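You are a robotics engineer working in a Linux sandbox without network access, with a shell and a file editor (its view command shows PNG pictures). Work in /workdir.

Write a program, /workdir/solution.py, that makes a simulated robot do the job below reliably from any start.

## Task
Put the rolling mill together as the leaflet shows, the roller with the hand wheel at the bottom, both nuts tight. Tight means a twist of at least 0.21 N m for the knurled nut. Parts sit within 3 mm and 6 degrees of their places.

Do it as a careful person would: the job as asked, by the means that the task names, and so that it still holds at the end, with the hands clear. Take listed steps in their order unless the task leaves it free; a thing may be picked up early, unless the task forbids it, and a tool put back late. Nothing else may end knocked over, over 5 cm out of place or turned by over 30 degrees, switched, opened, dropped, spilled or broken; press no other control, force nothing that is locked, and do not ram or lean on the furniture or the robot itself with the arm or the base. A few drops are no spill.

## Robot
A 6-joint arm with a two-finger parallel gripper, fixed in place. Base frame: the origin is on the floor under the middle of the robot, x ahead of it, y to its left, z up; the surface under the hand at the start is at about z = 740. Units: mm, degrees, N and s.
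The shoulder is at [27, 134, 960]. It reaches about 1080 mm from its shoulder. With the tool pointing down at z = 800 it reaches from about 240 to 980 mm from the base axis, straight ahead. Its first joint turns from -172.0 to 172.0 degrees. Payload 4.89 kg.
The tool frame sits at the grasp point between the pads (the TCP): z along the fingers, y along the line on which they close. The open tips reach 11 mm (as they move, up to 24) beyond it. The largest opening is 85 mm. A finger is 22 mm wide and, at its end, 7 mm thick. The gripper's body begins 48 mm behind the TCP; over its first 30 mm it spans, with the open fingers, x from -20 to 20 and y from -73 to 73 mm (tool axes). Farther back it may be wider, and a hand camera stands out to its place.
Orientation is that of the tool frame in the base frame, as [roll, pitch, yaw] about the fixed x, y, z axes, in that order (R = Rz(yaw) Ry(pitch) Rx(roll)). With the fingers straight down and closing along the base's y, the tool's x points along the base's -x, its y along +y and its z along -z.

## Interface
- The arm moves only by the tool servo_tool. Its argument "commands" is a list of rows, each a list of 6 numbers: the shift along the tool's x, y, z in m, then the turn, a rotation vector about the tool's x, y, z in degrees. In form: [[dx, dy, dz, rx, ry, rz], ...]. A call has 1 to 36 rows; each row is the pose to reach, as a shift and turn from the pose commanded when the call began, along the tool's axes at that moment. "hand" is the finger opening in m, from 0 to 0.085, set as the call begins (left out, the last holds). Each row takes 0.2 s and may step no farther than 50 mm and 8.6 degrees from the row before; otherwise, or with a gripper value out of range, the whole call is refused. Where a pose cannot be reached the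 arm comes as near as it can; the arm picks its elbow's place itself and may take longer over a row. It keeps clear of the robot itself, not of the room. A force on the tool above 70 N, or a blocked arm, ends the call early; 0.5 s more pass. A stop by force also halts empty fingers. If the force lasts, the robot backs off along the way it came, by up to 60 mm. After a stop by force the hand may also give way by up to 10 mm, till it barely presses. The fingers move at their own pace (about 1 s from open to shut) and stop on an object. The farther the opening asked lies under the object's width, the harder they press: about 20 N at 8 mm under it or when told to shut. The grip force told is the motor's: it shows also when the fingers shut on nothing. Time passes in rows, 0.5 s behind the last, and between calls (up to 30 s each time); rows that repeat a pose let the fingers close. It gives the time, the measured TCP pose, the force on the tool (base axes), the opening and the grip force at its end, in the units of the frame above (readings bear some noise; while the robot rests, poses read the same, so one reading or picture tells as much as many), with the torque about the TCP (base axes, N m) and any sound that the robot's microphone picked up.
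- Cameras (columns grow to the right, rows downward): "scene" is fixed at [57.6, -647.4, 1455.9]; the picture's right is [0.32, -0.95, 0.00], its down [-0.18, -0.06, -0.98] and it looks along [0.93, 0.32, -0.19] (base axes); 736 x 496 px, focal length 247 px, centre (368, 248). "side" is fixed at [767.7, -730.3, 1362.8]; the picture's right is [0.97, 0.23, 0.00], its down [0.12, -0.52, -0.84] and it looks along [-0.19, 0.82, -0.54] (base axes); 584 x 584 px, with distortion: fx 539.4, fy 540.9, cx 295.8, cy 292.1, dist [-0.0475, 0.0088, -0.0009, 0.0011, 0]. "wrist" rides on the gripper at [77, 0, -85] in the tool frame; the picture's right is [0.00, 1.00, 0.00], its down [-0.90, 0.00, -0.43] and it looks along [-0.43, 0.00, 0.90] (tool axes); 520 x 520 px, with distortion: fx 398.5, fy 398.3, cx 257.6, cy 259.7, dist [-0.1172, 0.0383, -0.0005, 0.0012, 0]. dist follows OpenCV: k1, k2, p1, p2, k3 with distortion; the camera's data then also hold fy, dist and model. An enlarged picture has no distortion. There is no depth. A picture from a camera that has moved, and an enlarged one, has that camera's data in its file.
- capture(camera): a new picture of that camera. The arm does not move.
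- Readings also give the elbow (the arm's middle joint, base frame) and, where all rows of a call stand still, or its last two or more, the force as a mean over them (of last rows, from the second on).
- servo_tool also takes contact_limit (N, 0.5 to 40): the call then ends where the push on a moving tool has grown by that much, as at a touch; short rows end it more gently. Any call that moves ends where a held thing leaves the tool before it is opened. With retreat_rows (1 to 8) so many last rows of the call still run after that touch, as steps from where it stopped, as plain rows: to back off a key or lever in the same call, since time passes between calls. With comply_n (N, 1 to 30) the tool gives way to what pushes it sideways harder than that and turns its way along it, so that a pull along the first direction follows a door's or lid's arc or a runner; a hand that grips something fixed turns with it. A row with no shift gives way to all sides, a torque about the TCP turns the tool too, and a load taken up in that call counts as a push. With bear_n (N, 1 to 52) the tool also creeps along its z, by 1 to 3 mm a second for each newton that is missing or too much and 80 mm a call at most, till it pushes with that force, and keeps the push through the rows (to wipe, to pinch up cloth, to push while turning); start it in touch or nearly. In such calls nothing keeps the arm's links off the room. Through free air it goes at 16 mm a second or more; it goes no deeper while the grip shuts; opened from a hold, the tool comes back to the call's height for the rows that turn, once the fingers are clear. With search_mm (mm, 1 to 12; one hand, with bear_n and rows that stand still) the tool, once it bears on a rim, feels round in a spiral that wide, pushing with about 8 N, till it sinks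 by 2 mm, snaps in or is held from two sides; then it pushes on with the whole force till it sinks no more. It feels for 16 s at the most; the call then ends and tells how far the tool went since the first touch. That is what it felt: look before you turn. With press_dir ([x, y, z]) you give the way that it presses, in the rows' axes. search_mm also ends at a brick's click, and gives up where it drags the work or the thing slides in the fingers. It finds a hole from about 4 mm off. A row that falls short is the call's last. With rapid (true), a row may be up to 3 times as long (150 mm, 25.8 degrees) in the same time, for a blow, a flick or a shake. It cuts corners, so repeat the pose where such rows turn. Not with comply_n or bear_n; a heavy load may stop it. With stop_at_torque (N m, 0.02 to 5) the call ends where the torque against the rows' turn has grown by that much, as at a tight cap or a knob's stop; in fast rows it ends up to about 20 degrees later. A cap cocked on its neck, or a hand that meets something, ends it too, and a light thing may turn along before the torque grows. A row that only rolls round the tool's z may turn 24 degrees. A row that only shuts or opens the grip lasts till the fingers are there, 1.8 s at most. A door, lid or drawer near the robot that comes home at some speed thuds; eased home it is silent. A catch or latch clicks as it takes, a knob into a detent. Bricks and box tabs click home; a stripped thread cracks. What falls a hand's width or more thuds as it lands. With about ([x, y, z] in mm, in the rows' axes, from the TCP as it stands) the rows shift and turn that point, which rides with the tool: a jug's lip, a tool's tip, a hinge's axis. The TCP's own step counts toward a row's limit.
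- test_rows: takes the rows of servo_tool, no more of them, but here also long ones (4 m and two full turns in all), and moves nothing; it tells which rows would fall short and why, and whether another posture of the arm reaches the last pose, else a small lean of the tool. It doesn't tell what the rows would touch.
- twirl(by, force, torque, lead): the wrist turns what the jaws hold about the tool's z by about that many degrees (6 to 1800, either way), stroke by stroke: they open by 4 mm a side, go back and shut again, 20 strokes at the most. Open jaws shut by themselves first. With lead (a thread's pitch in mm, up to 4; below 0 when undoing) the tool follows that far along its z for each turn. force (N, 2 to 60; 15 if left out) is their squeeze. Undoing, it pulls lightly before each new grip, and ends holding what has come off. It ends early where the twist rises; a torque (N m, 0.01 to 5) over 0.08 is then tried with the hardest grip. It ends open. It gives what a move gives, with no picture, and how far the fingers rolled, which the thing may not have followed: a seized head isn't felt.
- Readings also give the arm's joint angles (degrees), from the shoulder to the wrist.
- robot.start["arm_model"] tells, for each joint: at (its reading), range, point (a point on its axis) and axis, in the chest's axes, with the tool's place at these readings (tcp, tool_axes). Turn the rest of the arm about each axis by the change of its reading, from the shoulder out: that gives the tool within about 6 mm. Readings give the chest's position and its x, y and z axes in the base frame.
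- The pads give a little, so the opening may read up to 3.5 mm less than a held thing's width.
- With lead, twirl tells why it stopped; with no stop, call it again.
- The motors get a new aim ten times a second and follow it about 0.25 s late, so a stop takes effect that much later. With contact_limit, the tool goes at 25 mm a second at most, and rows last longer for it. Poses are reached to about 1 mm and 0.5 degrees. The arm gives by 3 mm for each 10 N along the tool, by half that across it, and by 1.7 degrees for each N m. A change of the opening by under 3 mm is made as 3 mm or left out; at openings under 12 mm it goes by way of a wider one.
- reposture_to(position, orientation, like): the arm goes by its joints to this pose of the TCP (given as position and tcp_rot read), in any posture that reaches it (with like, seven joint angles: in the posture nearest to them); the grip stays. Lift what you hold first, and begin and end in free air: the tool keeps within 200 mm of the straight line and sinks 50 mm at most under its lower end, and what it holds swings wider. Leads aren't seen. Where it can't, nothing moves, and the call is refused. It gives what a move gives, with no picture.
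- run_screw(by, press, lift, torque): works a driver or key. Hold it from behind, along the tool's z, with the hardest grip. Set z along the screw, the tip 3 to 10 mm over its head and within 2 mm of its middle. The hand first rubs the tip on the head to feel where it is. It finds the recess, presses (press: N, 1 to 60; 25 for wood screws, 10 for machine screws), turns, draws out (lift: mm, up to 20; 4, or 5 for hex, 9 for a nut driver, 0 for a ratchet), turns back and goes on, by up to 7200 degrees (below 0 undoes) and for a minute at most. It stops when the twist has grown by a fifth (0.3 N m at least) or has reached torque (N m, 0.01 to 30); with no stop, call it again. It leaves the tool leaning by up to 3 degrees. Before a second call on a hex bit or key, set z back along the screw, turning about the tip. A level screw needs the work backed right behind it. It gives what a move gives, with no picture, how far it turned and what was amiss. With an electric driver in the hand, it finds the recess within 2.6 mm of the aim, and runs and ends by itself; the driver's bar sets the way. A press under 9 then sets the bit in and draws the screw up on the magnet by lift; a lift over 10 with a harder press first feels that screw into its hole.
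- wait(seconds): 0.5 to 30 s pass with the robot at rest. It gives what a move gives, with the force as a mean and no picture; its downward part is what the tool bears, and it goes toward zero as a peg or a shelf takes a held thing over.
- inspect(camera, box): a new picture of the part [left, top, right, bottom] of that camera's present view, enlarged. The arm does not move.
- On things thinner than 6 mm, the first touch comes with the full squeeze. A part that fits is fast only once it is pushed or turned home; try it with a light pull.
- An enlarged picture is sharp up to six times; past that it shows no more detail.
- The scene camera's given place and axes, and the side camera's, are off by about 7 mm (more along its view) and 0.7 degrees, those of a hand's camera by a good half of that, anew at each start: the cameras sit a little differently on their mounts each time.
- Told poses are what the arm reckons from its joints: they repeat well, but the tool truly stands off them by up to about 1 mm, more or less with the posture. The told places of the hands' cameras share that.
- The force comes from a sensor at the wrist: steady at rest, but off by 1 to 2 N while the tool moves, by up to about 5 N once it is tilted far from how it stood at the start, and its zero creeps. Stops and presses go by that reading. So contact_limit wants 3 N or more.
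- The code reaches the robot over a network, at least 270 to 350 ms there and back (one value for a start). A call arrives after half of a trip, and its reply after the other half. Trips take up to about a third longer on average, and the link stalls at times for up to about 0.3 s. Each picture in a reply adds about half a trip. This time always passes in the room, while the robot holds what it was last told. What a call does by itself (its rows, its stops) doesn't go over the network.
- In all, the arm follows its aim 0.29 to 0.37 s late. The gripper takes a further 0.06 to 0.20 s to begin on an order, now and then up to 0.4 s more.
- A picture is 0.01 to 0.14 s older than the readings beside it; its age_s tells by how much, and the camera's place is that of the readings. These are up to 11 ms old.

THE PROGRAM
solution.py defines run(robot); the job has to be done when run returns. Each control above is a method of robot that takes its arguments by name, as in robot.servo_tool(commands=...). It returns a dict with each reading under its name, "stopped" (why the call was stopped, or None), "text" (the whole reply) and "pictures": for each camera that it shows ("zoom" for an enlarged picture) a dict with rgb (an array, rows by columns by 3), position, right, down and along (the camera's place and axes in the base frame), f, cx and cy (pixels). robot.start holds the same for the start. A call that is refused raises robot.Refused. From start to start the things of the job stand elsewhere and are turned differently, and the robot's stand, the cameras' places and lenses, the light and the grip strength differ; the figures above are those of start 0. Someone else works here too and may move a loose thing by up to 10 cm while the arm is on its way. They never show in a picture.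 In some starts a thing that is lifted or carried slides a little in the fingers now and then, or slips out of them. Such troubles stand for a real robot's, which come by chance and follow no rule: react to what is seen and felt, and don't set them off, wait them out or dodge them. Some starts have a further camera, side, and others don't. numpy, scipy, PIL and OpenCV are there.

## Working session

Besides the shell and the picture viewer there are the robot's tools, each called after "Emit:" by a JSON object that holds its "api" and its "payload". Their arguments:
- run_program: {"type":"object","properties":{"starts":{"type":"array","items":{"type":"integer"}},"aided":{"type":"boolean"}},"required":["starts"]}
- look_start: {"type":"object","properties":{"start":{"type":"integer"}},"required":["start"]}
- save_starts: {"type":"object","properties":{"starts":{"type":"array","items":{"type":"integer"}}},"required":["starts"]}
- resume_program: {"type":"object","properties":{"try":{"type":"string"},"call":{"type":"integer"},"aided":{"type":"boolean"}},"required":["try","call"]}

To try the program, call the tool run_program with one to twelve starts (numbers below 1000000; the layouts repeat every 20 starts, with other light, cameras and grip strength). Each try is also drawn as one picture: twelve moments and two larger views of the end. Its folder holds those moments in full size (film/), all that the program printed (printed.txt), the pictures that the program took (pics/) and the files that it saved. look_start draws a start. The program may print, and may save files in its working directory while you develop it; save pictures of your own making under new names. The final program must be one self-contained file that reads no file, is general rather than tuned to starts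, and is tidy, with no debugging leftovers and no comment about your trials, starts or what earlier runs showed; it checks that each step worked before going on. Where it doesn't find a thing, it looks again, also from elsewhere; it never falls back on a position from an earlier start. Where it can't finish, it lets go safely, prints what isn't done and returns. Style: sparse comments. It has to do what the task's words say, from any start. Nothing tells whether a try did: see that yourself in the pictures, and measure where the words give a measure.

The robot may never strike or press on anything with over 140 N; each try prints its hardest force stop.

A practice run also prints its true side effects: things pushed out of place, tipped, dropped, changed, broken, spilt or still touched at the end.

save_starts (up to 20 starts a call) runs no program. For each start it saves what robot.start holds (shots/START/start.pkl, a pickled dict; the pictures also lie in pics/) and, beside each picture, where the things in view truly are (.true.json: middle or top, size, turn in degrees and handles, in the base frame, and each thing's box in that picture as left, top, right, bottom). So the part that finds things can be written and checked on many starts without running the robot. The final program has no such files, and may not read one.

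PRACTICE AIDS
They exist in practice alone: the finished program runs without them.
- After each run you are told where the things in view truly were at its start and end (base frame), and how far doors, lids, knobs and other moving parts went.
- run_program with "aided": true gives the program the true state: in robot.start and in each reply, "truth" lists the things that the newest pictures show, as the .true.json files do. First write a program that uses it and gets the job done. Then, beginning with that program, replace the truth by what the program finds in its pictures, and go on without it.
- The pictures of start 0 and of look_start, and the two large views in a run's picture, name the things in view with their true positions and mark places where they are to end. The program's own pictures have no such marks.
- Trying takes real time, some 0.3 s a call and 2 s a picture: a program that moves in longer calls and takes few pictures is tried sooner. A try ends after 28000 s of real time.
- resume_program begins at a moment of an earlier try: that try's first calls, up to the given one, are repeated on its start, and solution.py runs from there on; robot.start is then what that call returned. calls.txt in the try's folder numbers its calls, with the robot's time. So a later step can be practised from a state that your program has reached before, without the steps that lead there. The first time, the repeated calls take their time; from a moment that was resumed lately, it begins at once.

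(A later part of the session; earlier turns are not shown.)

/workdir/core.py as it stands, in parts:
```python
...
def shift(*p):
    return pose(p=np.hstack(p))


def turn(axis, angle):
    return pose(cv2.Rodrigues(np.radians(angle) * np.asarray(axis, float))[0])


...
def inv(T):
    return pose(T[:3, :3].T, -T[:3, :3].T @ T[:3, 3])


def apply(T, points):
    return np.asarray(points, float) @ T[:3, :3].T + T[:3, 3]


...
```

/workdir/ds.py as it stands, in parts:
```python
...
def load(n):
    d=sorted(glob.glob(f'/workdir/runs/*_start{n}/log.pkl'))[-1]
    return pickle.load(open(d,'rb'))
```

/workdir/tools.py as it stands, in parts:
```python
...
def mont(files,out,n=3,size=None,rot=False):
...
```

```bash
cd /workdir; cat src/c_vision.py src/d_search.py
```

```text
# ---------------------------------------------------------------- fitting models to pictures

class View:
    """An undistorted picture; `told` is the camera pose that came with it."""

    def __init__(self, picture, mount=EYE, opening=85.0):
        self.rgb, self.f = picture['rgb'], picture['f']
        self.centre = np.array([picture['cx'], picture['cy']]) - 0.5
        axes = np.array([picture['right'], picture['down'], picture['along']], float).T
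        self.told = pose(Rotation.from_matrix(axes).as_matrix(), picture['position'])
        self.camera = self.told @ mount
        self.hand = hand_shape(round(opening), False), self.told @ inv(CAMERA)
        self.size = np.array(self.rgb.shape[1::-1])
        self.tones, self.blurs = self.rgb.astype(np.float32) + 14, {}

    def pixels(self, points):
        return points[:, :2] / np.maximum(points[:, 2:], 1) * self.f + self.centre

    def project(self, points):
        return self.pixels(apply(inv(self.camera), np.atleast_2d(points)))

    def rays(self, uv):
        uv = np.atleast_2d(uv)
        return np.c_[(uv - self.centre) / self.f, np.ones(len(uv))] @ self.camera[:3, :3].T

    def on_level(self, uv, z):
        rays, eye = self.rays(uv), self.camera[:3, 3]
        return eye + rays * (z - eye[2]) / np.minimum(rays[:, 2:], -1e-3)

    def inside(self, uv, margin=2):
        return np.all((uv > margin) & (uv < self.size - 1 - margin), axis=-1)

    def covered(self, shape, T, grow=0.0):
        """The pixels whose line of sight meets a shape."""
        u, v = np.meshgrid(*(np.arange(1.5, n, 4) for n in self.size))
        rays = self.rays(np.c_[u.ravel(), v.ravel()]) @ T[:3, :3]
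        eye = apply(inv(T), self.camera[:3, 3])
        mask = shape.hides(eye, eye + 2000 * rays, grow).reshape(u.shape).astype(np.uint8)
        return cv2.resize(mask, self.size, interpolation=cv2.INTER_NEAREST) > 0

    def scale(self, point):
        """The size of a pixel at a point."""
        return apply(inv(self.camera), point)[2] / self.f

    def blurred(self, blur):
        if blur not in self.blurs:
            self.blurs[blur] = cv2.GaussianBlur(self.tones, (0, 0), blur)
        return self.blurs[blur]

    def sample(self, uv, blur):
        flat = uv.reshape(len(uv), -1, 2).astype(np.float32)
        values = cv2.remap(self.blurred(blur), flat, None, cv2.INTER_LINEAR, borderMode=cv2.BORDER_REPLICATE)
        return values.reshape(uv.shape[:-1] + (3,))


class Matches:
    """Pairs a shape's visible edge points with picture edges up to `reach` mm away."""

    def __init__(self, view, shape, T, reach, blockers=()):
        C = inv(view.camera) @ T
        i, p, rim, self.spacing = shape.outline(inv(C)[:3, 3])
        q = apply(C, p)
        keep = view.inside(view.pixels(q), 4) & (q[:, 2] > 20)
        for other, B in [view.hand, *blockers] if blockers is not None else []:
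            k = np.flatnonzero(keep)
            B = inv(B) @ view.camera
            keep[k] = ~other.hides(B[:3, 3], apply(B, q[k]), grow=0.4)
        self.view, self.index, self.p, self.rim, q = view, i[keep], p[keep], rim[keep], q[keep]
        self.count = len(q)
        self.line, self.weight, self.offset = np.zeros((self.count, 3)), np.zeros(self.count), np.zeros(self.count)
        if not self.count:
            return
        self.mm = np.median(q[:, 2]) / view.f
        uv = view.pixels(q)
        along = view.pixels(q + 0.1 * shape.t[self.index] @ C[:3, :3].T) - uv
        length = np.linalg.norm(along, axis=1) * self.mm / 0.1
        along = unit(along)
        normal = along[:, ::-1] * [-1, 1]
        stride = 2.0 ** np.clip(np.round(np.log2(reach / self.mm / 7)), -0.5, 3)
        n = int(max(reach / self.mm, 2.5) / stride) + 2
        s = np.arange(-n, n + 1) * stride
        beside = np.array([-1.5, 0, 1.5]) * max(stride, 0.4 / self.mm)
        grid = uv[:, None, None] + s[:, None, None] * normal[:, None, None] + beside[:, None] * along[:, None, None]
        profile = view.sample(grid, max(0.7, 0.6 * stride)).mean(2)
        rise = profile[:, 2:] - profile[:, :-2]
        slope = np.linalg.norm(rise / profile.mean(1, keepdims=True), axis=2)
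        contrast = np.linalg.norm(rise / profile[:, 1:-1], axis=2)[:, 1:-1]
        a, b, c = slope[:, :-2], slope[:, 1:-1], slope[:, 2:]
        merit = np.sqrt(contrast) * np.exp(-(s[2:-2] / s[-1]) ** 2 * 1.2) * ((b > a) & (b >= c))
        best = np.arange(self.count), merit.argmax(1)
        a, b, c = a[best], b[best], c[best]
        found = s[2:-2][best[1]] + stride * np.clip(0.5 * (c - a) / np.maximum(2 * b - a - c, 1e-6), -0.5, 0.5)
        hit = uv + found[:, None] * normal
        self.line = np.c_[normal, -np.sum(normal * (hit - view.centre), 1) / view.f]
        self.offset = found * self.mm
        self.weight = (np.clip((contrast[best] - 0.03) / 0.12, 0, 1) * (merit[best] > 0) * np.minimum(length, 1)
                       * np.where(self.rim, 1, 0.5))
        self.length = np.minimum(length, 1) * np.where(self.rim, 1, 0.5)

    def misses(self, C):
        """How far in mm each point lies off its edge, with the shape at C in the camera's frame."""
        q = apply(C, self.p)
        return np.sum(q * self.line, 1) / q[:, 2] * self.mm * self.view.f

    def support(self):
        """The length of edge that is borne out by the picture, and the length that is in view."""
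        if not self.count:
            return 0.0, 0.0
        good = self.weight * np.exp(-(self.offset / max(0.4, 0.9 * self.mm)) ** 2)
        return good.sum() * self.spacing, self.length.sum() * self.spacing


def fit(shape, T, views, reaches=(4, 2.5, 1.5, 0.8, 0.6), slack=(30, 30, 30, 30, 30, 30), blockers=(), anchor=None):
    """Refines a pose; `slack` is how far it may stray from `anchor` along and about its own axes.

    Returns the pose and the share of its edges that the pictures bear out.
    """
    anchor = T if anchor is None else anchor
    stiff = 1 / np.asarray(slack, float) ** 2
    for reach in reaches:
        matches = [m for m in (Matches(v, shape, T, reach, blockers) for v in views) if m.count]
        for _ in range(4):
            H, g = np.diag(stiff), stiff * untwist(inv(anchor) @ T)
            for m in matches:
                C = inv(m.view.camera) @ T
                q, miss = apply(C, m.p), m.misses(C)
                n = m.line @ C[:3, :3] * (m.mm * m.view.f / q[:, 2:])
                J = np.c_[n, np.radians(np.cross(m.p, n))]
                spread = max(0.35 * reach, 0.5 * m.mm)
                w = m.weight / (1 + (miss / spread) ** 2) ** 2 / (3 * spread) ** 2
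                H, g = H + J.T @ (J * w[:, None]), g + J.T @ (miss * w)
            T = T @ twist(-np.linalg.solve(H, g))
    good, seen = np.sum([Matches(v, shape, T, 0.8, blockers).support() for v in views], axis=0)
    return T, good / max(seen, 30)


# ---------------------------------------------------------------- searching pictures

def edge_maps(view, reach):
    """For twelve directions: how well an edge that runs that way is matched within `reach` pixels."""
    blur = float(np.clip(np.round(reach / 2) / 2, 0.8, 2.5))
    tones = view.blurred(blur)
    gx, gy = (cv2.Sobel(tones, cv2.CV_32F, *d) / tones * (blur / 3) for d in ((1, 0), (0, 1)))
    a, b, c = np.sum(gx * gx, 2), np.sum(gx * gy, 2), np.sum(gy * gy, 2)
    strength, across = np.clip((np.sqrt(a + c) - 0.06) / 0.2, 0, 1), np.arctan2(2 * b, a - c)
    disc = cv2.getStructuringElement(cv2.MORPH_ELLIPSE, (2 * max(1, round(0.6 * reach)) + 1,) * 2)
    maps = [cv2.dilate(strength * np.maximum(-np.cos(across - np.float32(k * np.pi / 6)), 0) ** 3, disc)
            for k in range(12)]
    maps = np.array([cv2.GaussianBlur(m, (0, 0), 0.5 * reach) for m in maps]) - 0.4
    maps[:, [0, -1]] = maps[:, :, [0, -1]] = -0.05
    return maps


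def grid(half, step):
    s = np.arange(-np.ceil(half / step), np.ceil(half / step) + 1) * step
    return box(s, s, [0])


def search(kind, view, families, offsets, reach, keep, maps=None):
    """Tries all poses at all offsets and returns the best distinct ones.

    The poses of a family show the camera the same side of the shape.
    """
    shape, to_camera = kind.shape, inv(view.camera)
    if maps is None:
        maps = edge_maps(view, reach / view.scale(families[0][0][:3, 3]))
    moves = (offsets @ to_camera[:3, :3].T).astype(np.float32)
    (width, height), found = view.size, []
    for poses in families:
        C = to_camera @ np.array(poses)
        eye = inv(C[0])[:3, 3]
        i, p, rim, spacing = shape.outline(eye, 150)
        weight = np.linalg.norm(np.cross(shape.t[i], unit(eye - p)), axis=1) * np.where(rim, 1, 0.5) * spacing
        q, t = C[:, :3, :3] @ p.T + C[:, :3, 3:], C[:, :3, :3] @ shape.t[i].T
        runs = np.arctan2(t[:, 1] - t[:, 2] * q[:, 1] / q[:, 2], t[:, 0] - t[:, 2] * q[:, 0] / q[:, 2])
        layer = (np.round(runs * 12 / np.pi).astype(np.int32) % 12 * height)[:, None]
        x, y, z = (q[:, None, k].astype(np.float32) + moves[:, k, None] for k in range(3))
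        z = np.float32(view.f) / np.maximum(z, 1)
        u = np.clip(x * z + np.float32(view.centre[0] + 0.5), 0, width - 1).astype(np.int32)
        v = np.clip(y * z + np.float32(view.centre[1] + 0.5), 0, height - 1).astype(np.int32)
        scores = maps.ravel()[(layer + v) * width + u] @ weight.astype(np.float32)
        found += [(s.max(), T, offsets[s.argmax()]) for s, T in zip(scores, poses)]
    best = []
    for _, T, offset in sorted(found, key=lambda f: -f[0])[:12 * keep]:
        T = shift(offset) @ T
        if len(best) < keep and all(np.any(np.greater(kind.gap(T, B), (2 * reach, 100 * reach / shape.radius)))
                                    for B in best):
            best.append(T)
    return best


def lying_poses(rests, at, step):
    return [[shift(at) @ turn(Z, yaw) @ rest] for rest in rests for yaw in np.arange(0, 360, step)]
```

```bash
cd /workdir; cat src/e_arm.py src/f_room.py; cat dev.py ds.py tools.py collect.py
```

```text
# ---------------------------------------------------------------- the arm

SHOULDER, OFFSET, UPPER, FORE, WRIST, HAND = np.array([60, 0, 960]), 134, 425, 392, 100, 242
JOINT_RANGE = np.array([[-165, -80, 14, 30, 22, -170], [165, 105, 152, 250, 158, 170]])
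FLANGE = pose(np.array([-X, Z, Y]).T, HAND * Y)


def forward(q):
    """The tool's pose at these joint angles, and points along the forearm and wrist."""
    elbow = shift(SHOULDER) @ turn(Z, q[0]) @ turn(Y, q[1]) @ shift(UPPER * Z) @ turn(Y, q[2])
    wrist = elbow @ shift(0, OFFSET, FORE) @ turn(Y, -q[3])
    head = wrist @ shift(WRIST * X) @ turn(X, -q[4])
    links = np.vstack([apply(elbow, np.linspace(0, FORE, 8)[:, None] * Z),
                       apply(wrist, [[0, -65, 0], [0, 0, 0], [50, 0, 0]]), apply(head, [[0, -15, 0], [0, 55, 0]])])
    return head @ turn(Y, q[5]) @ FLANGE, links


def joints(T):
    """The joint angles that reach a tool pose with the elbow up, or None."""
    w = T[:3, 3] - HAND * T[:3, 2] - SHOULDER
    if np.hypot(*w[:2]) < OFFSET + 120:
        return None
    pan = np.arctan2(w[1], w[0]) - np.arcsin(OFFSET / np.hypot(*w[:2]))
    A = turn(Z, -np.degrees(pan))[:3, :3]
    R, w = A @ T[:3, :3], A @ w
    lean = np.arctan2(-R[0, 2], -R[2, 2])
    u = np.array([np.cos(lean), 0, -np.sin(lean)])
    x, _, z = w - WRIST * u
    bend = np.arccos(np.clip((x * x + z * z - UPPER ** 2 - FORE ** 2) / (2 * UPPER * FORE), -1, 1))
    lift = np.arctan2(x, z) - np.arctan2(FORE * np.sin(bend), UPPER + FORE * np.cos(bend))
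    q = np.degrees([pan, lift, bend, lift + bend - lean, np.arccos(np.clip(R[1, 2], -1, 1)),
                    np.arctan2(u @ R[:, 1], -u @ R[:, 0])])
    return q if np.all((q > JOINT_RANGE[0]) & (q < JOINT_RANGE[1])) else None


def effort(a, b):
    """Roughly how many degrees the tool has to turn or travel between two sets of joint angles."""
    d = a - b
    return np.linalg.norm([2 * d[0], 1.5 * d[1], d[2], d[1] + d[2] - d[3], d[4], d[5] - d[0]])


class Arm:
    """Moves the tool through poses and takes pictures with the hand camera."""

    def __init__(self, robot):
        self.robot, self.lens, self.mount = robot, robot.start['pictures']['wrist'], EYE
        self.T = self.read(robot.start)
        self.asked = self.opening

    def read(self, reply):
        self.reply, self.opening = reply, reply['opening']
        self.q = np.delete(reply['joint angles'], 2)
        return pose(Rotation.from_euler('xyz', reply['tcp_rot'], degrees=True).as_matrix(), reply['position'])

    def move(self, path, opening=None, stride=45, rest=1, **options):
        """Goes straight from pose to pose; returns whether it got to the end."""
        rows = [T for A, B in zip([self.T] + path, path) for T in line(A, B, stride)] + path[-1:] * rest
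        if opening is not None:
            options['hand'], self.asked = opening / 1000, opening
        while rows:
            n = len(list(itertools.takewhile(lambda T: gap(self.T, T)[1] < 160, rows[:36])))
            commands = [list(untwist(inv(self.T) @ T) * [0.001, 0.001, 0.001, 1, 1, 1]) for T in rows[:n]]
            reached = self.read(self.robot.servo_tool(commands=commands, **options))
            self.T, rows = rows[n - 1], rows[n:]
            if self.reply['stopped'] or max(gap(reached, self.T)) > (12 if rows else 5):
                self.T = reached
                return False
        return True

    def set_opening(self, opening):
        self.move([self.T], opening, rest=0)

    def look(self, target=None, radius=0):
        """A picture of a ball round the target, or of the whole view."""
        lens = self.lens
        size = np.array(lens['rgb'].shape[1::-1])
        corner, side = np.zeros(2), size.min()
        if target is not None:
            q = apply(inv(self.T @ CAMERA @ self.mount), target)
            xy = q[:2] / q[2]
            k1, k2 = lens.get('dist', (0, 0))[:2]
            middle = xy * (1 + k1 * (xy @ xy) + k2 * (xy @ xy) ** 2) * lens['f'] + [lens['cx'], lens['cy']]
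            side = np.clip(2 * radius * lens['f'] / q[2], side / 7, side)
            corner = np.clip(middle - side / 2, 0, size - side)
        picture = self.robot.inspect(camera='wrist', box=[int(v) for v in (*corner, *(corner + side))])
        view = View(picture['pictures']['zoom'], self.mount, self.opening)
        self.T = view.told @ inv(CAMERA)
        return view


# ---------------------------------------------------------------- finding room for the hand

class Thing:
    def __init__(self, kind, T):
        self.kind, self.T, self.placed = kind, T, False

    @property
    def at(self):
        return self.T[:3, 3]


class Room:
    """What stands on the table, and the ways round it."""

    def __init__(self):
        self.table, self.things = 740.0, []

    def clearance(self, shape, T, limit, ignore=()):
        """How near a shape comes to the table and the things on it, up to the limit."""
        least = min(limit, (shape.corners @ T[2, :3]).min() + T[2, 3] - self.table)
        things = [t for t in self.things if t not in ignore]
        for thing, d in zip(things, shape.distance(apply(inv(T), np.reshape([t.at for t in things], (-1, 3))))):
            other = thing.kind.shape
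            if d - other.radius < least and least > 0:
                M = inv(T) @ thing.T
                least = other.reach(apply(inv(M), shape.skin), shape.reach(apply(M, other.skin), least))
        return least

    def arm_fits(self, q):
        if q is None:
            return False
        links = forward(q)[1]
        return links[:, 2].min() > self.table + 75 and all(
            t.kind.shape.reach(apply(inv(t.T), links), 70) >= 70 for t in self.things if t.kind.shape.radius > 100)

    def room_for(self, T, opening, limit, load=None, ignore=()):
        """The clearance of the hand, and of a load given as (shape, pose in the hand)."""
        least = self.clearance(hand_shape(2 * round(opening / 2)), T, limit, ignore)
        return self.clearance(load[0], T @ load[1], least, ignore) if load and least > 0 else least

    def route(self, start, q, goal, opening, load=None):
        """A free way to the goal by the joints, drawing up and back at either end where that is needed."""
        margin = self.room_for(goal, opening, self.room_for(start, opening, 25, load), load) - 1

        def drawn_back(T, height):
            outward = unit((T[:3, 3] - SHOULDER) * [1, 1, 0])
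            return shift(height * (Z - 0.5 * outward * (np.hypot(*T[:2, 3]) > 700))) @ T

        for rise, fall in sorted(itertools.product((0, 40, 90, 160, 260), repeat=2), key=sum):
            stops = [q, joints(drawn_back(start, rise)) if rise else q, joints(drawn_back(goal, fall)), joints(goal)]
            if any(s is None for s in stops):
                continue
            fine = [a + (b - a) * s for a, b in zip(stops, stops[1:])
                    for s in np.linspace(0, 1, 1 + int(np.ceil(effort(a, b) / 1.5)))[1:]]
            path = [forward(s)[0] for s in fine]
            order = sorted(range(len(path) - 2), key=lambda k: k * 5 % 8)
            if all(self.room_for(path[k], opening, margin, load) >= margin and self.arm_fits(fine[k])
                   for k in order if k % 2):
                return thin_out(start, path[:-1] + [goal])
        return None

    def viewpoint(self, q, target, distance, elevations, azimuths=range(0, 360, 20), opening=85):
        """The handiest tool pose that shows the target, clear of the fingers and of other things."""
        choices = []
        for (rank, elevation), azimuth, roll in itertools.product(enumerate(elevations), azimuths, (0, 180)):
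            sight = turn(Z, azimuth + 90) @ turn(X, 90 + elevation) @ turn(Z, roll)
            T = shift(target) @ sight @ shift(-distance * Z) @ turn(X, -9) @ inv(CAMERA)
            there = joints(T)
            if there is not None:
                choices.append((effort(q, there) + 60 * rank + angle(T[:3, 2], -Z), T, there))
        for _, T, there in sorted(choices, key=lambda c: c[0]):
            eye = (T @ CAMERA)[:3, 3]
            hidden = any(t.kind.shape.hides(apply(inv(t.T), eye), apply(inv(t.T), [target]), 8)[0]
                         for t in self.things if t.kind.shape.distance(apply(inv(t.T), [target]))[0] > 15)
            if not hidden and self.arm_fits(there) and self.room_for(T, opening, 25) >= 25:
                return T
        return None


def thin_out(start, path):
    """Keeps as few of the poses as one row's step allows."""
    kept = [start]
    for T, following in zip(path, path[1:]):
        if np.any(np.greater(gap(kept[-1], following), (44, 7.9))):
            kept.append(T)
    return kept[1:] + path[-1:]
import pickle, json, glob, time, cv2, numpy as np
from core import *
from tools import mont
np.set_printoptions(precision=2,suppress=True,linewidth=170)
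def draw(view,items,scale=1,reach=0.8,gain=1.0):
    im=np.clip(255*(view.rgb[:,:,::-1]/255.)**(1/gain),0,255).astype(np.uint8)
    im=cv2.resize(im,None,fx=scale,fy=scale,interpolation=cv2.INTER_CUBIC)
    for it in items:
        shape,T=it[:2]
        m=Matches(view,shape,T,reach,it[2] if len(it)>2 else ())
        if not m.count: continue
        uv=view.project(apply(T,m.p))
        for (u,v),w,o in zip(uv,m.weight,m.offset):
            col=(0,255,0) if w>0.2 and abs(o)<max(0.35,0.8*m.mm) else (255,0,255)
            cv2.circle(im,(int(((u+.5)*scale-.5)*16),int(((v+.5)*scale-.5)*16)),14,col,-1,cv2.LINE_AA,4)
    return im
def loadpic(base):
    d=json.load(open(base+'.json')); d['rgb']=cv2.imread(base+'.png')[:,:,::-1].copy(); return d

from scipy.spatial import cKDTree
def dimfit(build,P,free,T,pics,mount,fitmount=True,reaches=(3,2,1.5,1,.8,.6,.5,.5),groups=None,arm=(0.35,0.05),inhand=False,blockers=None,fixT=False,creases=0.3):
    P=dict(P); groups=groups or list(range(len(pics))); G=max(groups)+1
    E=[np.eye(4) for _ in range(G)]; views=[View(p) for p in pics]; nP=len(free); P0=dict(P)
    for reach in reaches:
        S=build(P); D=[]
        for k in free:
            S2=build(dict(P,**{k:P[k]+2e-3}))
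            _,j=cKDTree(np.c_[S2.p,S2.n1+S2.n2]).query(np.c_[S.p,S.n1+S.n2]); d=(S2.p[j]-S.p)/2e-3; d[np.abs(d).max(1)>4]=0; D.append(d)
        D=np.array(D).reshape(nP,len(S.p),3)
        for v,g in zip(views,groups): v.camera=v.told@E[g]@mount
        ms=[Matches(v,S,T,reach,blockers(v) if blockers else ()) for v in views]
        n=nP+12+6*G; x=np.zeros(n)
        for it in range(4):
            H=np.zeros((n,n)); b=np.zeros(n)
            pri=np.r_[np.full(nP,3.),np.full(6,1e-4 if fixT else 50.),[5,5,5,.6,.6,.6] if fitmount else [1e-4]*6,np.tile([arm[0]]*3+[arm[1]]*3,G)]
            cur=np.r_[[P[k]-P0[k] for k in free],np.zeros(6),untwist(mount) if fitmount else np.zeros(6),np.hstack([untwist(e) for e in E])]
            H+=np.diag(1/pri**2); b+=(cur+x)/pri**2
            for m,g in zip(ms,groups):
                if not m.count: continue
                C=inv(m.view.camera)@T; q=apply(C,m.p); k=m.mm*m.view.f/q[:,2:]; nc=m.line*k; no=nc@C[:3,:3]
                J=np.zeros((m.count,n)); J[:,:nP]=np.einsum('pnk,nk->np',D[:,m.index],no)
                J[:,nP:nP+6]=np.c_[no,np.radians(np.cross(m.p,no))]
                Jc=-np.c_[nc,np.radians(np.cross(q,nc))]; J[:,nP+6:nP+12]=Jc; J[:,nP+12+6*g:nP+18+6*g]=Jc
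                r=m.misses(C)+J@x; sp=max(.35*reach,.5*m.mm); w=m.weight/(1+(r/sp)**2)**2/(2*sp)**2*np.where(m.rim,1,creases)
                H+=J.T@(J*w[:,None]); b+=J.T@(r*w)
            x-=np.linalg.solve(H,b)
        for i,k in enumerate(free): P[k]+=x[i]
        T=T@twist(x[nP:nP+6]); mount=mount@twist(x[nP+6:nP+12]); E=[e@twist(x[nP+12+6*g:nP+18+6*g]) for g,e in enumerate(E)]
    sd=np.sqrt(np.diag(np.linalg.inv(H)))
    print({k:f'{P[k]:.2f}±{s:.2f}' for k,s in zip(free,sd)}); print('mount',untwist(mount),sd[nP+6:nP+12]); print('T',untwist(T)); print('E',np.array([untwist(e) for e in E]).tolist() if 0 else np.abs([untwist(e) for e in E]).max(0))
    for v,g in zip(views,groups): v.camera=v.told@E[g]@mount
    return P,T,mount,views,build(P)
from dev import *
import os
def load(n):
    d=sorted(glob.glob(f'/workdir/runs/*_start{n}/log.pkl'))[-1]
    return pickle.load(open(d,'rb'))
import sys, cv2, numpy as np
def mont(files,out,n=3,size=None,rot=False):
    ims=[]
    for f in files:
        im=cv2.imread(f) if isinstance(f,str) else f
        if rot: im=im[::-1,::-1]
        s=size or max(im.shape[:2])
        k=s/max(im.shape[:2])
        im=cv2.resize(im,None,fx=k,fy=k,interpolation=cv2.INTER_CUBIC if k>1 else cv2.INTER_AREA)
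        c=np.zeros((s,s,3),np.uint8); c[:im.shape[0],:im.shape[1]]=im[:s,:s]
        if isinstance(f,str): cv2.putText(c,f.split('/')[-1][:-4],(4,14),0,0.5,(0,255,255),1)
        ims.append(c)
    while len(ims)%n: ims.append(np.zeros_like(ims[0]))
    cv2.imwrite(out,np.vstack([np.hstack(ims[i:i+n]) for i in range(0,len(ims),n)]))
if __name__=='__main__':
    mont(sys.argv[4:],sys.argv[1],int(sys.argv[2]),int(sys.argv[3]))

import pickle, time
KINDS={k.name:k for k in (SADDLE,SPRING,PRESSURE,PLAIN,PATTERN,YOKE,FEED,NUT)}
def run(robot):
    arm=Arm(robot); room=Room(); log={'start':robot.start,'views':[]}; known=[]
    def note(truth):
        for t in truth or []:
            old=[k for k in known if k['name']==t['name'] and np.linalg.norm(np.subtract(k.get('centre',[0,0,0]),t.get('centre',[0,0,0])))<5]
            if not old: known.append(t)
    insp=robot.inspect
    class P:
        def __getattr__(s,n): return getattr(robot,n)
        def inspect(s,**k):
            s.last=insp(**k); return s.last
    arm.robot=P()
    def look(tag,target=None,radius=0,**kw):
        v=arm.look(target,radius); r=arm.robot.last
        note(r.get('truth'))
        log['views'].append(dict(tag=tag,pic=r['pictures']['zoom'],truth=r.get('truth'),opening=arm.opening,target=target,**kw)); return v
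    def go(T):
        if T is None: print('no view'); return False
        p=room.route(arm.T,arm.q,T,85)
        if p is None: print('no route'); return False
        ok=arm.move(p); print('go',len(p),ok,arm.reply['stopped'],arm.reply['time'],np.round(arm.q)); return ok
    note(robot.start['truth'])
    f=[k for k in known if k['name']=='mill yoke'][0]
    F=shift(*f['centre'][:2],749.3)@turn(Z,f['yaw'])@shift(190,115,0); log['F']=F
    room.things=[Thing(FRAME,F),Thing(BOARD,F@shift(0,-45,0)),Thing(LEAFLET,F@shift(-110,145,-9)),Thing(LEAFLET,F@shift(30,145,-9))]
    t0=time.time()
    if go(room.viewpoint(arm.q,apply(F,[0,0,20]),420,[80,65])): look('find'); look('findzoom',apply(F,[0,0,40]),130)
    for az in (90,150,30):
        if go(room.viewpoint(arm.q,apply(F,[0,-5,60]),250,[55,70],[f['yaw']+az+d for d in (-15,0,15)])): look('cal',apply(F,[0,-5,60]),100)
    done=[]
    for x in (-220,40,280):
        if not go(room.viewpoint(arm.q,apply(F,[x,-20,0]),430,[80,68])): continue
        v=look('survey',x=x); r=robot.capture(camera='wrist'); note(r.get('truth')); log['views'][-1]['truth']=r.get('truth')
        for k in known:
            if k['name'] in KINDS and not any(k is d for d in done) and abs(apply(inv(F),k['centre'])[0]-x)<(140 if x<200 else 300):
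                done.append(k); look('zoom',np.array(k['centre']),KINDS[k['name']].shape.radius*1.15+14,thing=k)
    small=[k for k in done if KINDS[k['name']].shape.radius<30]
    small.sort(key=lambda k:-(k['tilt']>0)-0.5*(k['name'] in('pressure block','knurled nut')))
    for k in small[:3]:
        c=np.array(k['centre']); az=range(0,360,20)
        for n in range(2):
            T=room.viewpoint(arm.q,c,210,[55,70],az)
            if not go(T): break
            look('near',c,KINDS[k['name']].shape.radius*1.15+12,thing=k)
            d=c-(T@CAMERA)[:3,3]; a=np.degrees(np.arctan2(d[1],d[0])); az=[a+s*e for s in (-1,1) for e in (70,85,100)]
    log['known']=known; pickle.dump(log,open('log.pkl','wb')); print('real',time.time()-t0)
```

```bash
cd /workdir; export OMP_NUM_THREADS=1 OPENBLAS_NUM_THREADS=1; cat > t4.py <<'E'
from ds import *
ims=[]
for n in (101,107,109):
    L=load(n)
    print(n,[v['tag'] for v in L['views']])
    for v in L['views']:
        if v['tag']=='survey': ims.append(v['pic']['rgb'][:,:,::-1].copy())
print(ims[0].shape)
mont(ims,'tmp/m.png',3,520)
for k in L['known']: print(k)
E
python3 t4.py
```

```text
101 ['find', 'findzoom', 'cal', 'cal', 'cal', 'survey', 'zoom', 'zoom', 'zoom', 'survey', 'zoom', 'zoom', 'zoom', 'survey', 'zoom', 'zoom', 'zoom', 'zoom', 'zoom', 'zoom', 'near', 'near', 'near', 'near', 'near', 'near']
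107 ['find', 'findzoom', 'cal', 'cal', 'cal', 'survey', 'zoom', 'zoom', 'zoom', 'survey', 'zoom', 'zoom', 'zoom', 'zoom', 'zoom', 'survey', 'zoom', 'zoom', 'zoom', 'zoom', 'near', 'near', 'near', 'near', 'near', 'near']
109 ['find', 'findzoom', 'cal', 'cal', 'cal', 'survey', 'zoom', 'zoom', 'zoom', 'survey', 'zoom', 'zoom', 'zoom', 'survey', 'zoom', 'zoom', 'zoom', 'zoom', 'zoom', 'zoom', 'near', 'near', 'near', 'near', 'near', 'near']
(520, 520, 3)
{'name': 'bronze saddle', 'centre': [611.0, -88.0, 758.0], 'size': [21.0, 32.0, 18.0], 'yaw': -69.0, 'tilt': 0, 'foot_top_z': [749.0, 767.0]}
{'name': 'bronze saddle', 'centre': [868.0, -99.0, 758.0], 'size': [21.0, 32.0, 18.0], 'yaw': -102.0, 'tilt': 0, 'foot_top_z': [749.0, 767.0]}
{'name': 'spring block', 'centre': [798.0, -332.0, 765.0], 'size': [21.0, 32.0, 33.0], 'yaw': 133.0, 'tilt': 0, 'foot_top_z': [749.0, 782.0]}
{'name': 'spring block', 'centre': [707.0, 113.0, 765.0], 'size': [21.0, 32.0, 33.0], 'yaw': -83.0, 'tilt': 0, 'foot_top_z': [749.0, 782.0]}
{'name': 'pressure block', 'centre': [762.0, -295.0, 759.0], 'size': [21.0, 32.0, 20.0], 'yaw': -14.0, 'tilt': 0, 'foot_top_z': [749.0, 769.0]}
{'name': 'pressure block', 'centre': [961.0, -185.0, 755.0], 'size': [21.0, 32.0, 20.0], 'yaw': 78.0, 'tilt': 22, 'foot_top_z': [740.0, 770.0]}
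{'name': 'plain roller', 'centre': [575.0, 191.0, 780.0], 'size': [56.0, 56.0, 137.0], 'yaw': -136.0, 'tilt': 90, 'foot_top_z': [752.0, 808.0]}
{'name': 'pattern roller', 'centre': [507.0, 139.0, 780.0], 'size': [31.0, 31.0, 114.0], 'yaw': -135.0, 'tilt': 90, 'foot_top_z': [764.0, 796.0]}
{'name': 'mill yoke', 'centre': [461.0, 65.0, 764.0], 'size': [104.0, 54.0, 10.0], 'yaw': -45.0, 'tilt': 0, 'foot_top_z': [759.0, 769.0]}
{'name': 'feed table', 'centre': [793.0, -239.0, 763.0], 'size': [60.0, 36.0, 8.0], 'yaw': -45.0, 'tilt': 0, 'foot_top_z': [759.0, 767.0]}
{'name': 'knurled nut', 'centre': [721.0, -169.0, 756.0], 'size': [28.0, 28.0, 15.0], 'yaw': 136.0, 'tilt': 0, 'foot_top_z': [749.0, 764.0]}
{'name': 'knurled nut', 'centre': [661.0, -260.0, 752.0], 'size': [28.0, 28.0, 15.0], 'yaw': 165.0, 'tilt': 41, 'foot_top_z': [733.0, 770.0]}
{'name': 'mill frame', 'centre': [670.0, 5.0, 808.0], 'size': [150.0, 112.0, 119.0], 'yaw': -45.0, 'tilt': 0, 'foot_top_z': [749.0, 868.0]}
{'name': 'beige job board', 'centre': [645.0, -20.0, 760.0], 'size': [660.0, 300.0, 41.0], 'yaw': -45.0, 'tilt': 0, 'foot_top_z': [740.0, 781.0]}
{'name': 'rolling mill leaflet', 'centre': [778.0, 245.0, 873.0], 'size': [420.0, 193.0, 265.0], 'yaw': -46.0, 'tilt': 0, 'foot_top_z': [740.0, 1005.0]}
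{'name': 'wax tin', 'centre': [1218.0, -423.0, 748.0], 'size': [38.0, 38.0, 17.0], 'yaw': -45.0, 'tilt': 0, 'foot_top_z': [740.0, 757.0]}
{'name': 'pendant box', 'centre': [1154.0, -487.0, 749.0], 'size': [56.0, 40.0, 18.0], 'yaw': -41.0, 'tilt': 0, 'foot_top_z': [740.0, 758.0]}
```

View /workdir/tmp/m.png

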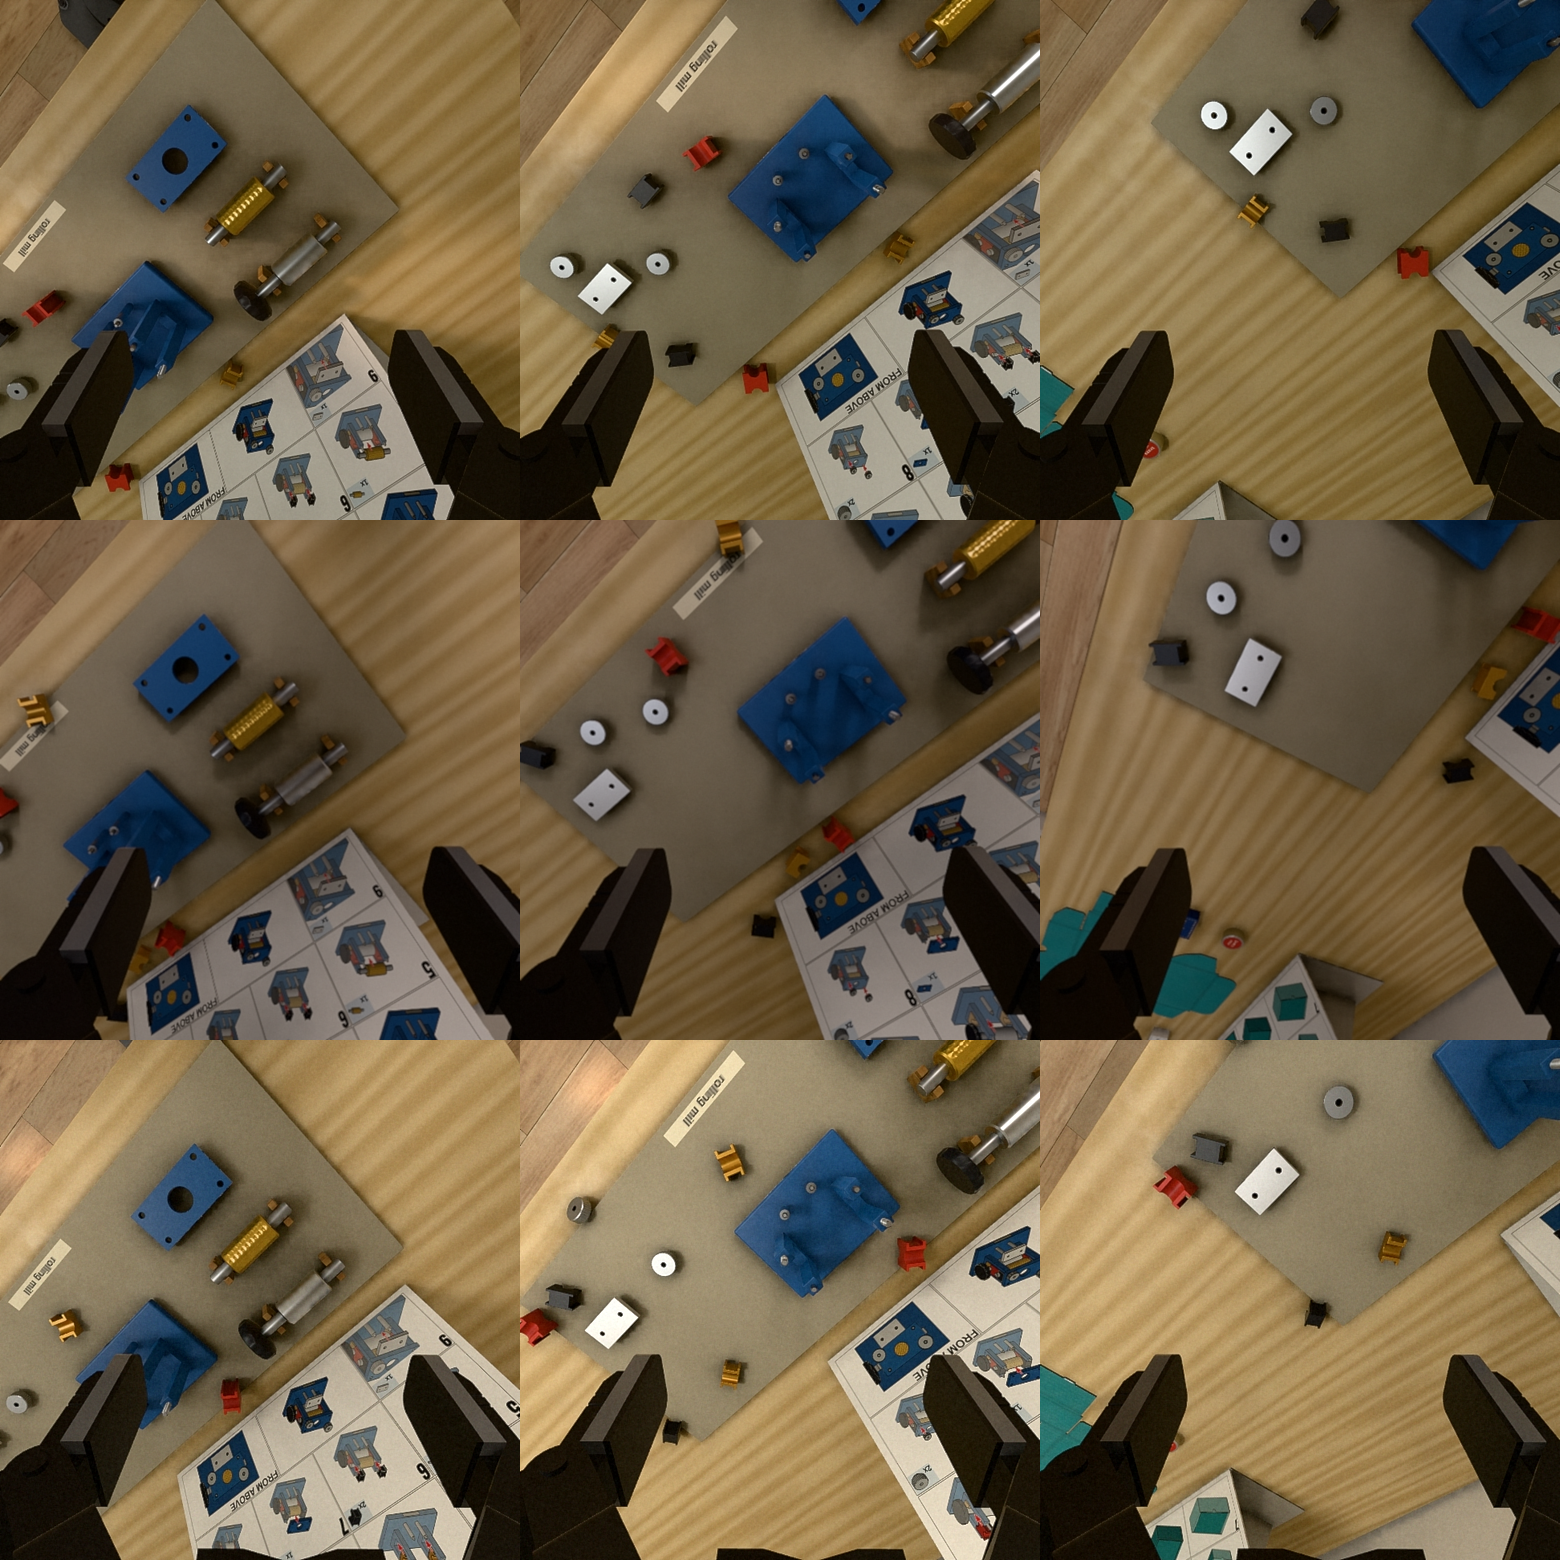

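View /workdir/start0/pics/000_side.png

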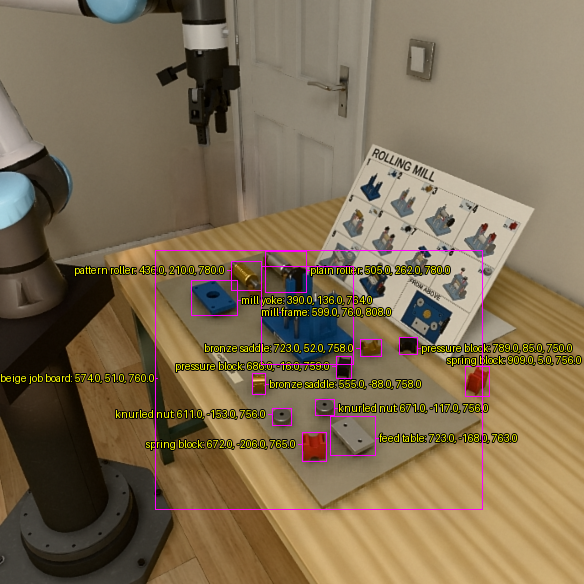

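```bash
cd /workdir; export OMP_NUM_THREADS=1 OPENBLAS_NUM_THREADS=1; cat > t5.py <<'E'
from ds import *
ims=[]
for n in range(100,113):
    try: L=load(n)
    except Exception as e: print(n,e); continue
    f=[k for k in L['known'] if k['name']=='mill frame'][0]
    F=shift(*f['centre'][:2],749)@turn(Z,f['yaw'])@shift(0,10,0)
    print(n,[(k['name'][:5],apply(inv(F),k['centre']).round().tolist(),k['yaw']-f['yaw']) for k in L['known'] if k['name'] in('plain roller','pattern roller','mill yoke','feed table')])
    for v in L['views']:
        if v['tag']=='zoom' and n in (100,103,107) and v['thing']['name'] in('plain roller','pattern roller','mill yoke','feed table'): ims.append(v['pic']['rgb'][:,:,::-1].copy())
print(ims[0].shape)
mont(ims,'tmp/m.png',4,400)
E
python3 t5.py
```

```text
100 [('plain', [-198.0, 55.0, 31.0], -91.0), ('patte', [-210.0, -31.0, 31.0], -90.0), ('mill ', [-190.0, -115.0, 15.0], 0.0), ('feed ', [260.0, -95.0, 14.0], 0.0)]
101 [('plain', [-199.0, 56.0, 31.0], -91.0), ('patte', [-211.0, -30.0, 31.0], -90.0), ('mill ', [-190.0, -115.0, 15.0], 0.0), ('feed ', [260.0, -95.0, 14.0], 0.0)]
102 [('plain', [-199.0, 55.0, 31.0], 269.0), ('patte', [-210.0, -30.0, 31.0], -90.0), ('mill ', [-190.0, -115.0, 15.0], 0.0), ('feed ', [260.0, -95.0, 14.0], 0.0)]
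103 [('plain', [-198.0, 55.0, 31.0], -91.0), ('patte', [-209.0, -30.0, 31.0], -90.0), ('mill ', [-190.0, -115.0, 15.0], 0.0), ('feed ', [260.0, -95.0, 14.0], 0.0)]
104 [('plain', [-199.0, 56.0, 31.0], -91.0), ('patte', [-211.0, -30.0, 31.0], -90.0), ('mill ', [-190.0, -115.0, 15.0], 0.0), ('feed ', [260.0, -95.0, 14.0], 0.0)]
105 [('plain', [-199.0, 56.0, 31.0], -91.0), ('patte', [-211.0, -30.0, 31.0], -90.0), ('mill ', [-190.0, -115.0, 15.0], 0.0), ('feed ', [260.0, -95.0, 14.0], 0.0)]
106 [('plain', [-199.0, 55.0, 31.0], -91.0), ('patte', [-211.0, -30.0, 31.0], -90.0), ('mill ', [-190.0, -115.0, 15.0], 0.0), ('feed ', [260.0, -96.0, 14.0], 0.0)]
107 [('plain', [-198.0, 55.0, 31.0], 269.0), ('patte', [-210.0, -30.0, 31.0], -90.0), ('mill ', [-190.0, -115.0, 15.0], 0.0), ('feed ', [260.0, -95.0, 14.0], 0.0)]
108 [('plain', [-199.0, 54.0, 31.0], -91.0), ('patte', [-210.0, -31.0, 31.0], -90.0), ('mill ', [-190.0, -115.0, 15.0], 0.0), ('feed ', [260.0, -96.0, 14.0], 0.0)]
109 [('plain', [-199.0, 54.0, 31.0], -91.0), ('patte', [-210.0, -31.0, 31.0], -90.0), ('mill ', [-190.0, -115.0, 15.0], 0.0), ('feed ', [260.0, -96.0, 14.0], 0.0)]
110 [('plain', [-198.0, 55.0, 31.0], -91.0), ('patte', [-210.0, -31.0, 31.0], -90.0), ('mill ', [-190.0, -115.0, 15.0], 0.0), ('feed ', [260.0, -95.0, 14.0], 0.0)]
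111 [('plain', [-198.0, 55.0, 31.0], -91.0), ('patte', [-209.0, -30.0, 31.0], -90.0), ('mill ', [-190.0, -115.0, 15.0], 0.0), ('feed ', [260.0, -95.0, 14.0], 0.0)]
112 [('plain', [-198.0, 55.0, 31.0], -91.0), ('patte', [-209.0, -30.0, 31.0], -90.0), ('mill ', [-190.0, -115.0, 15.0], 0.0), ('feed ', [260.0, -95.0, 14.0], 0.0)]
(520, 520, 3)
```

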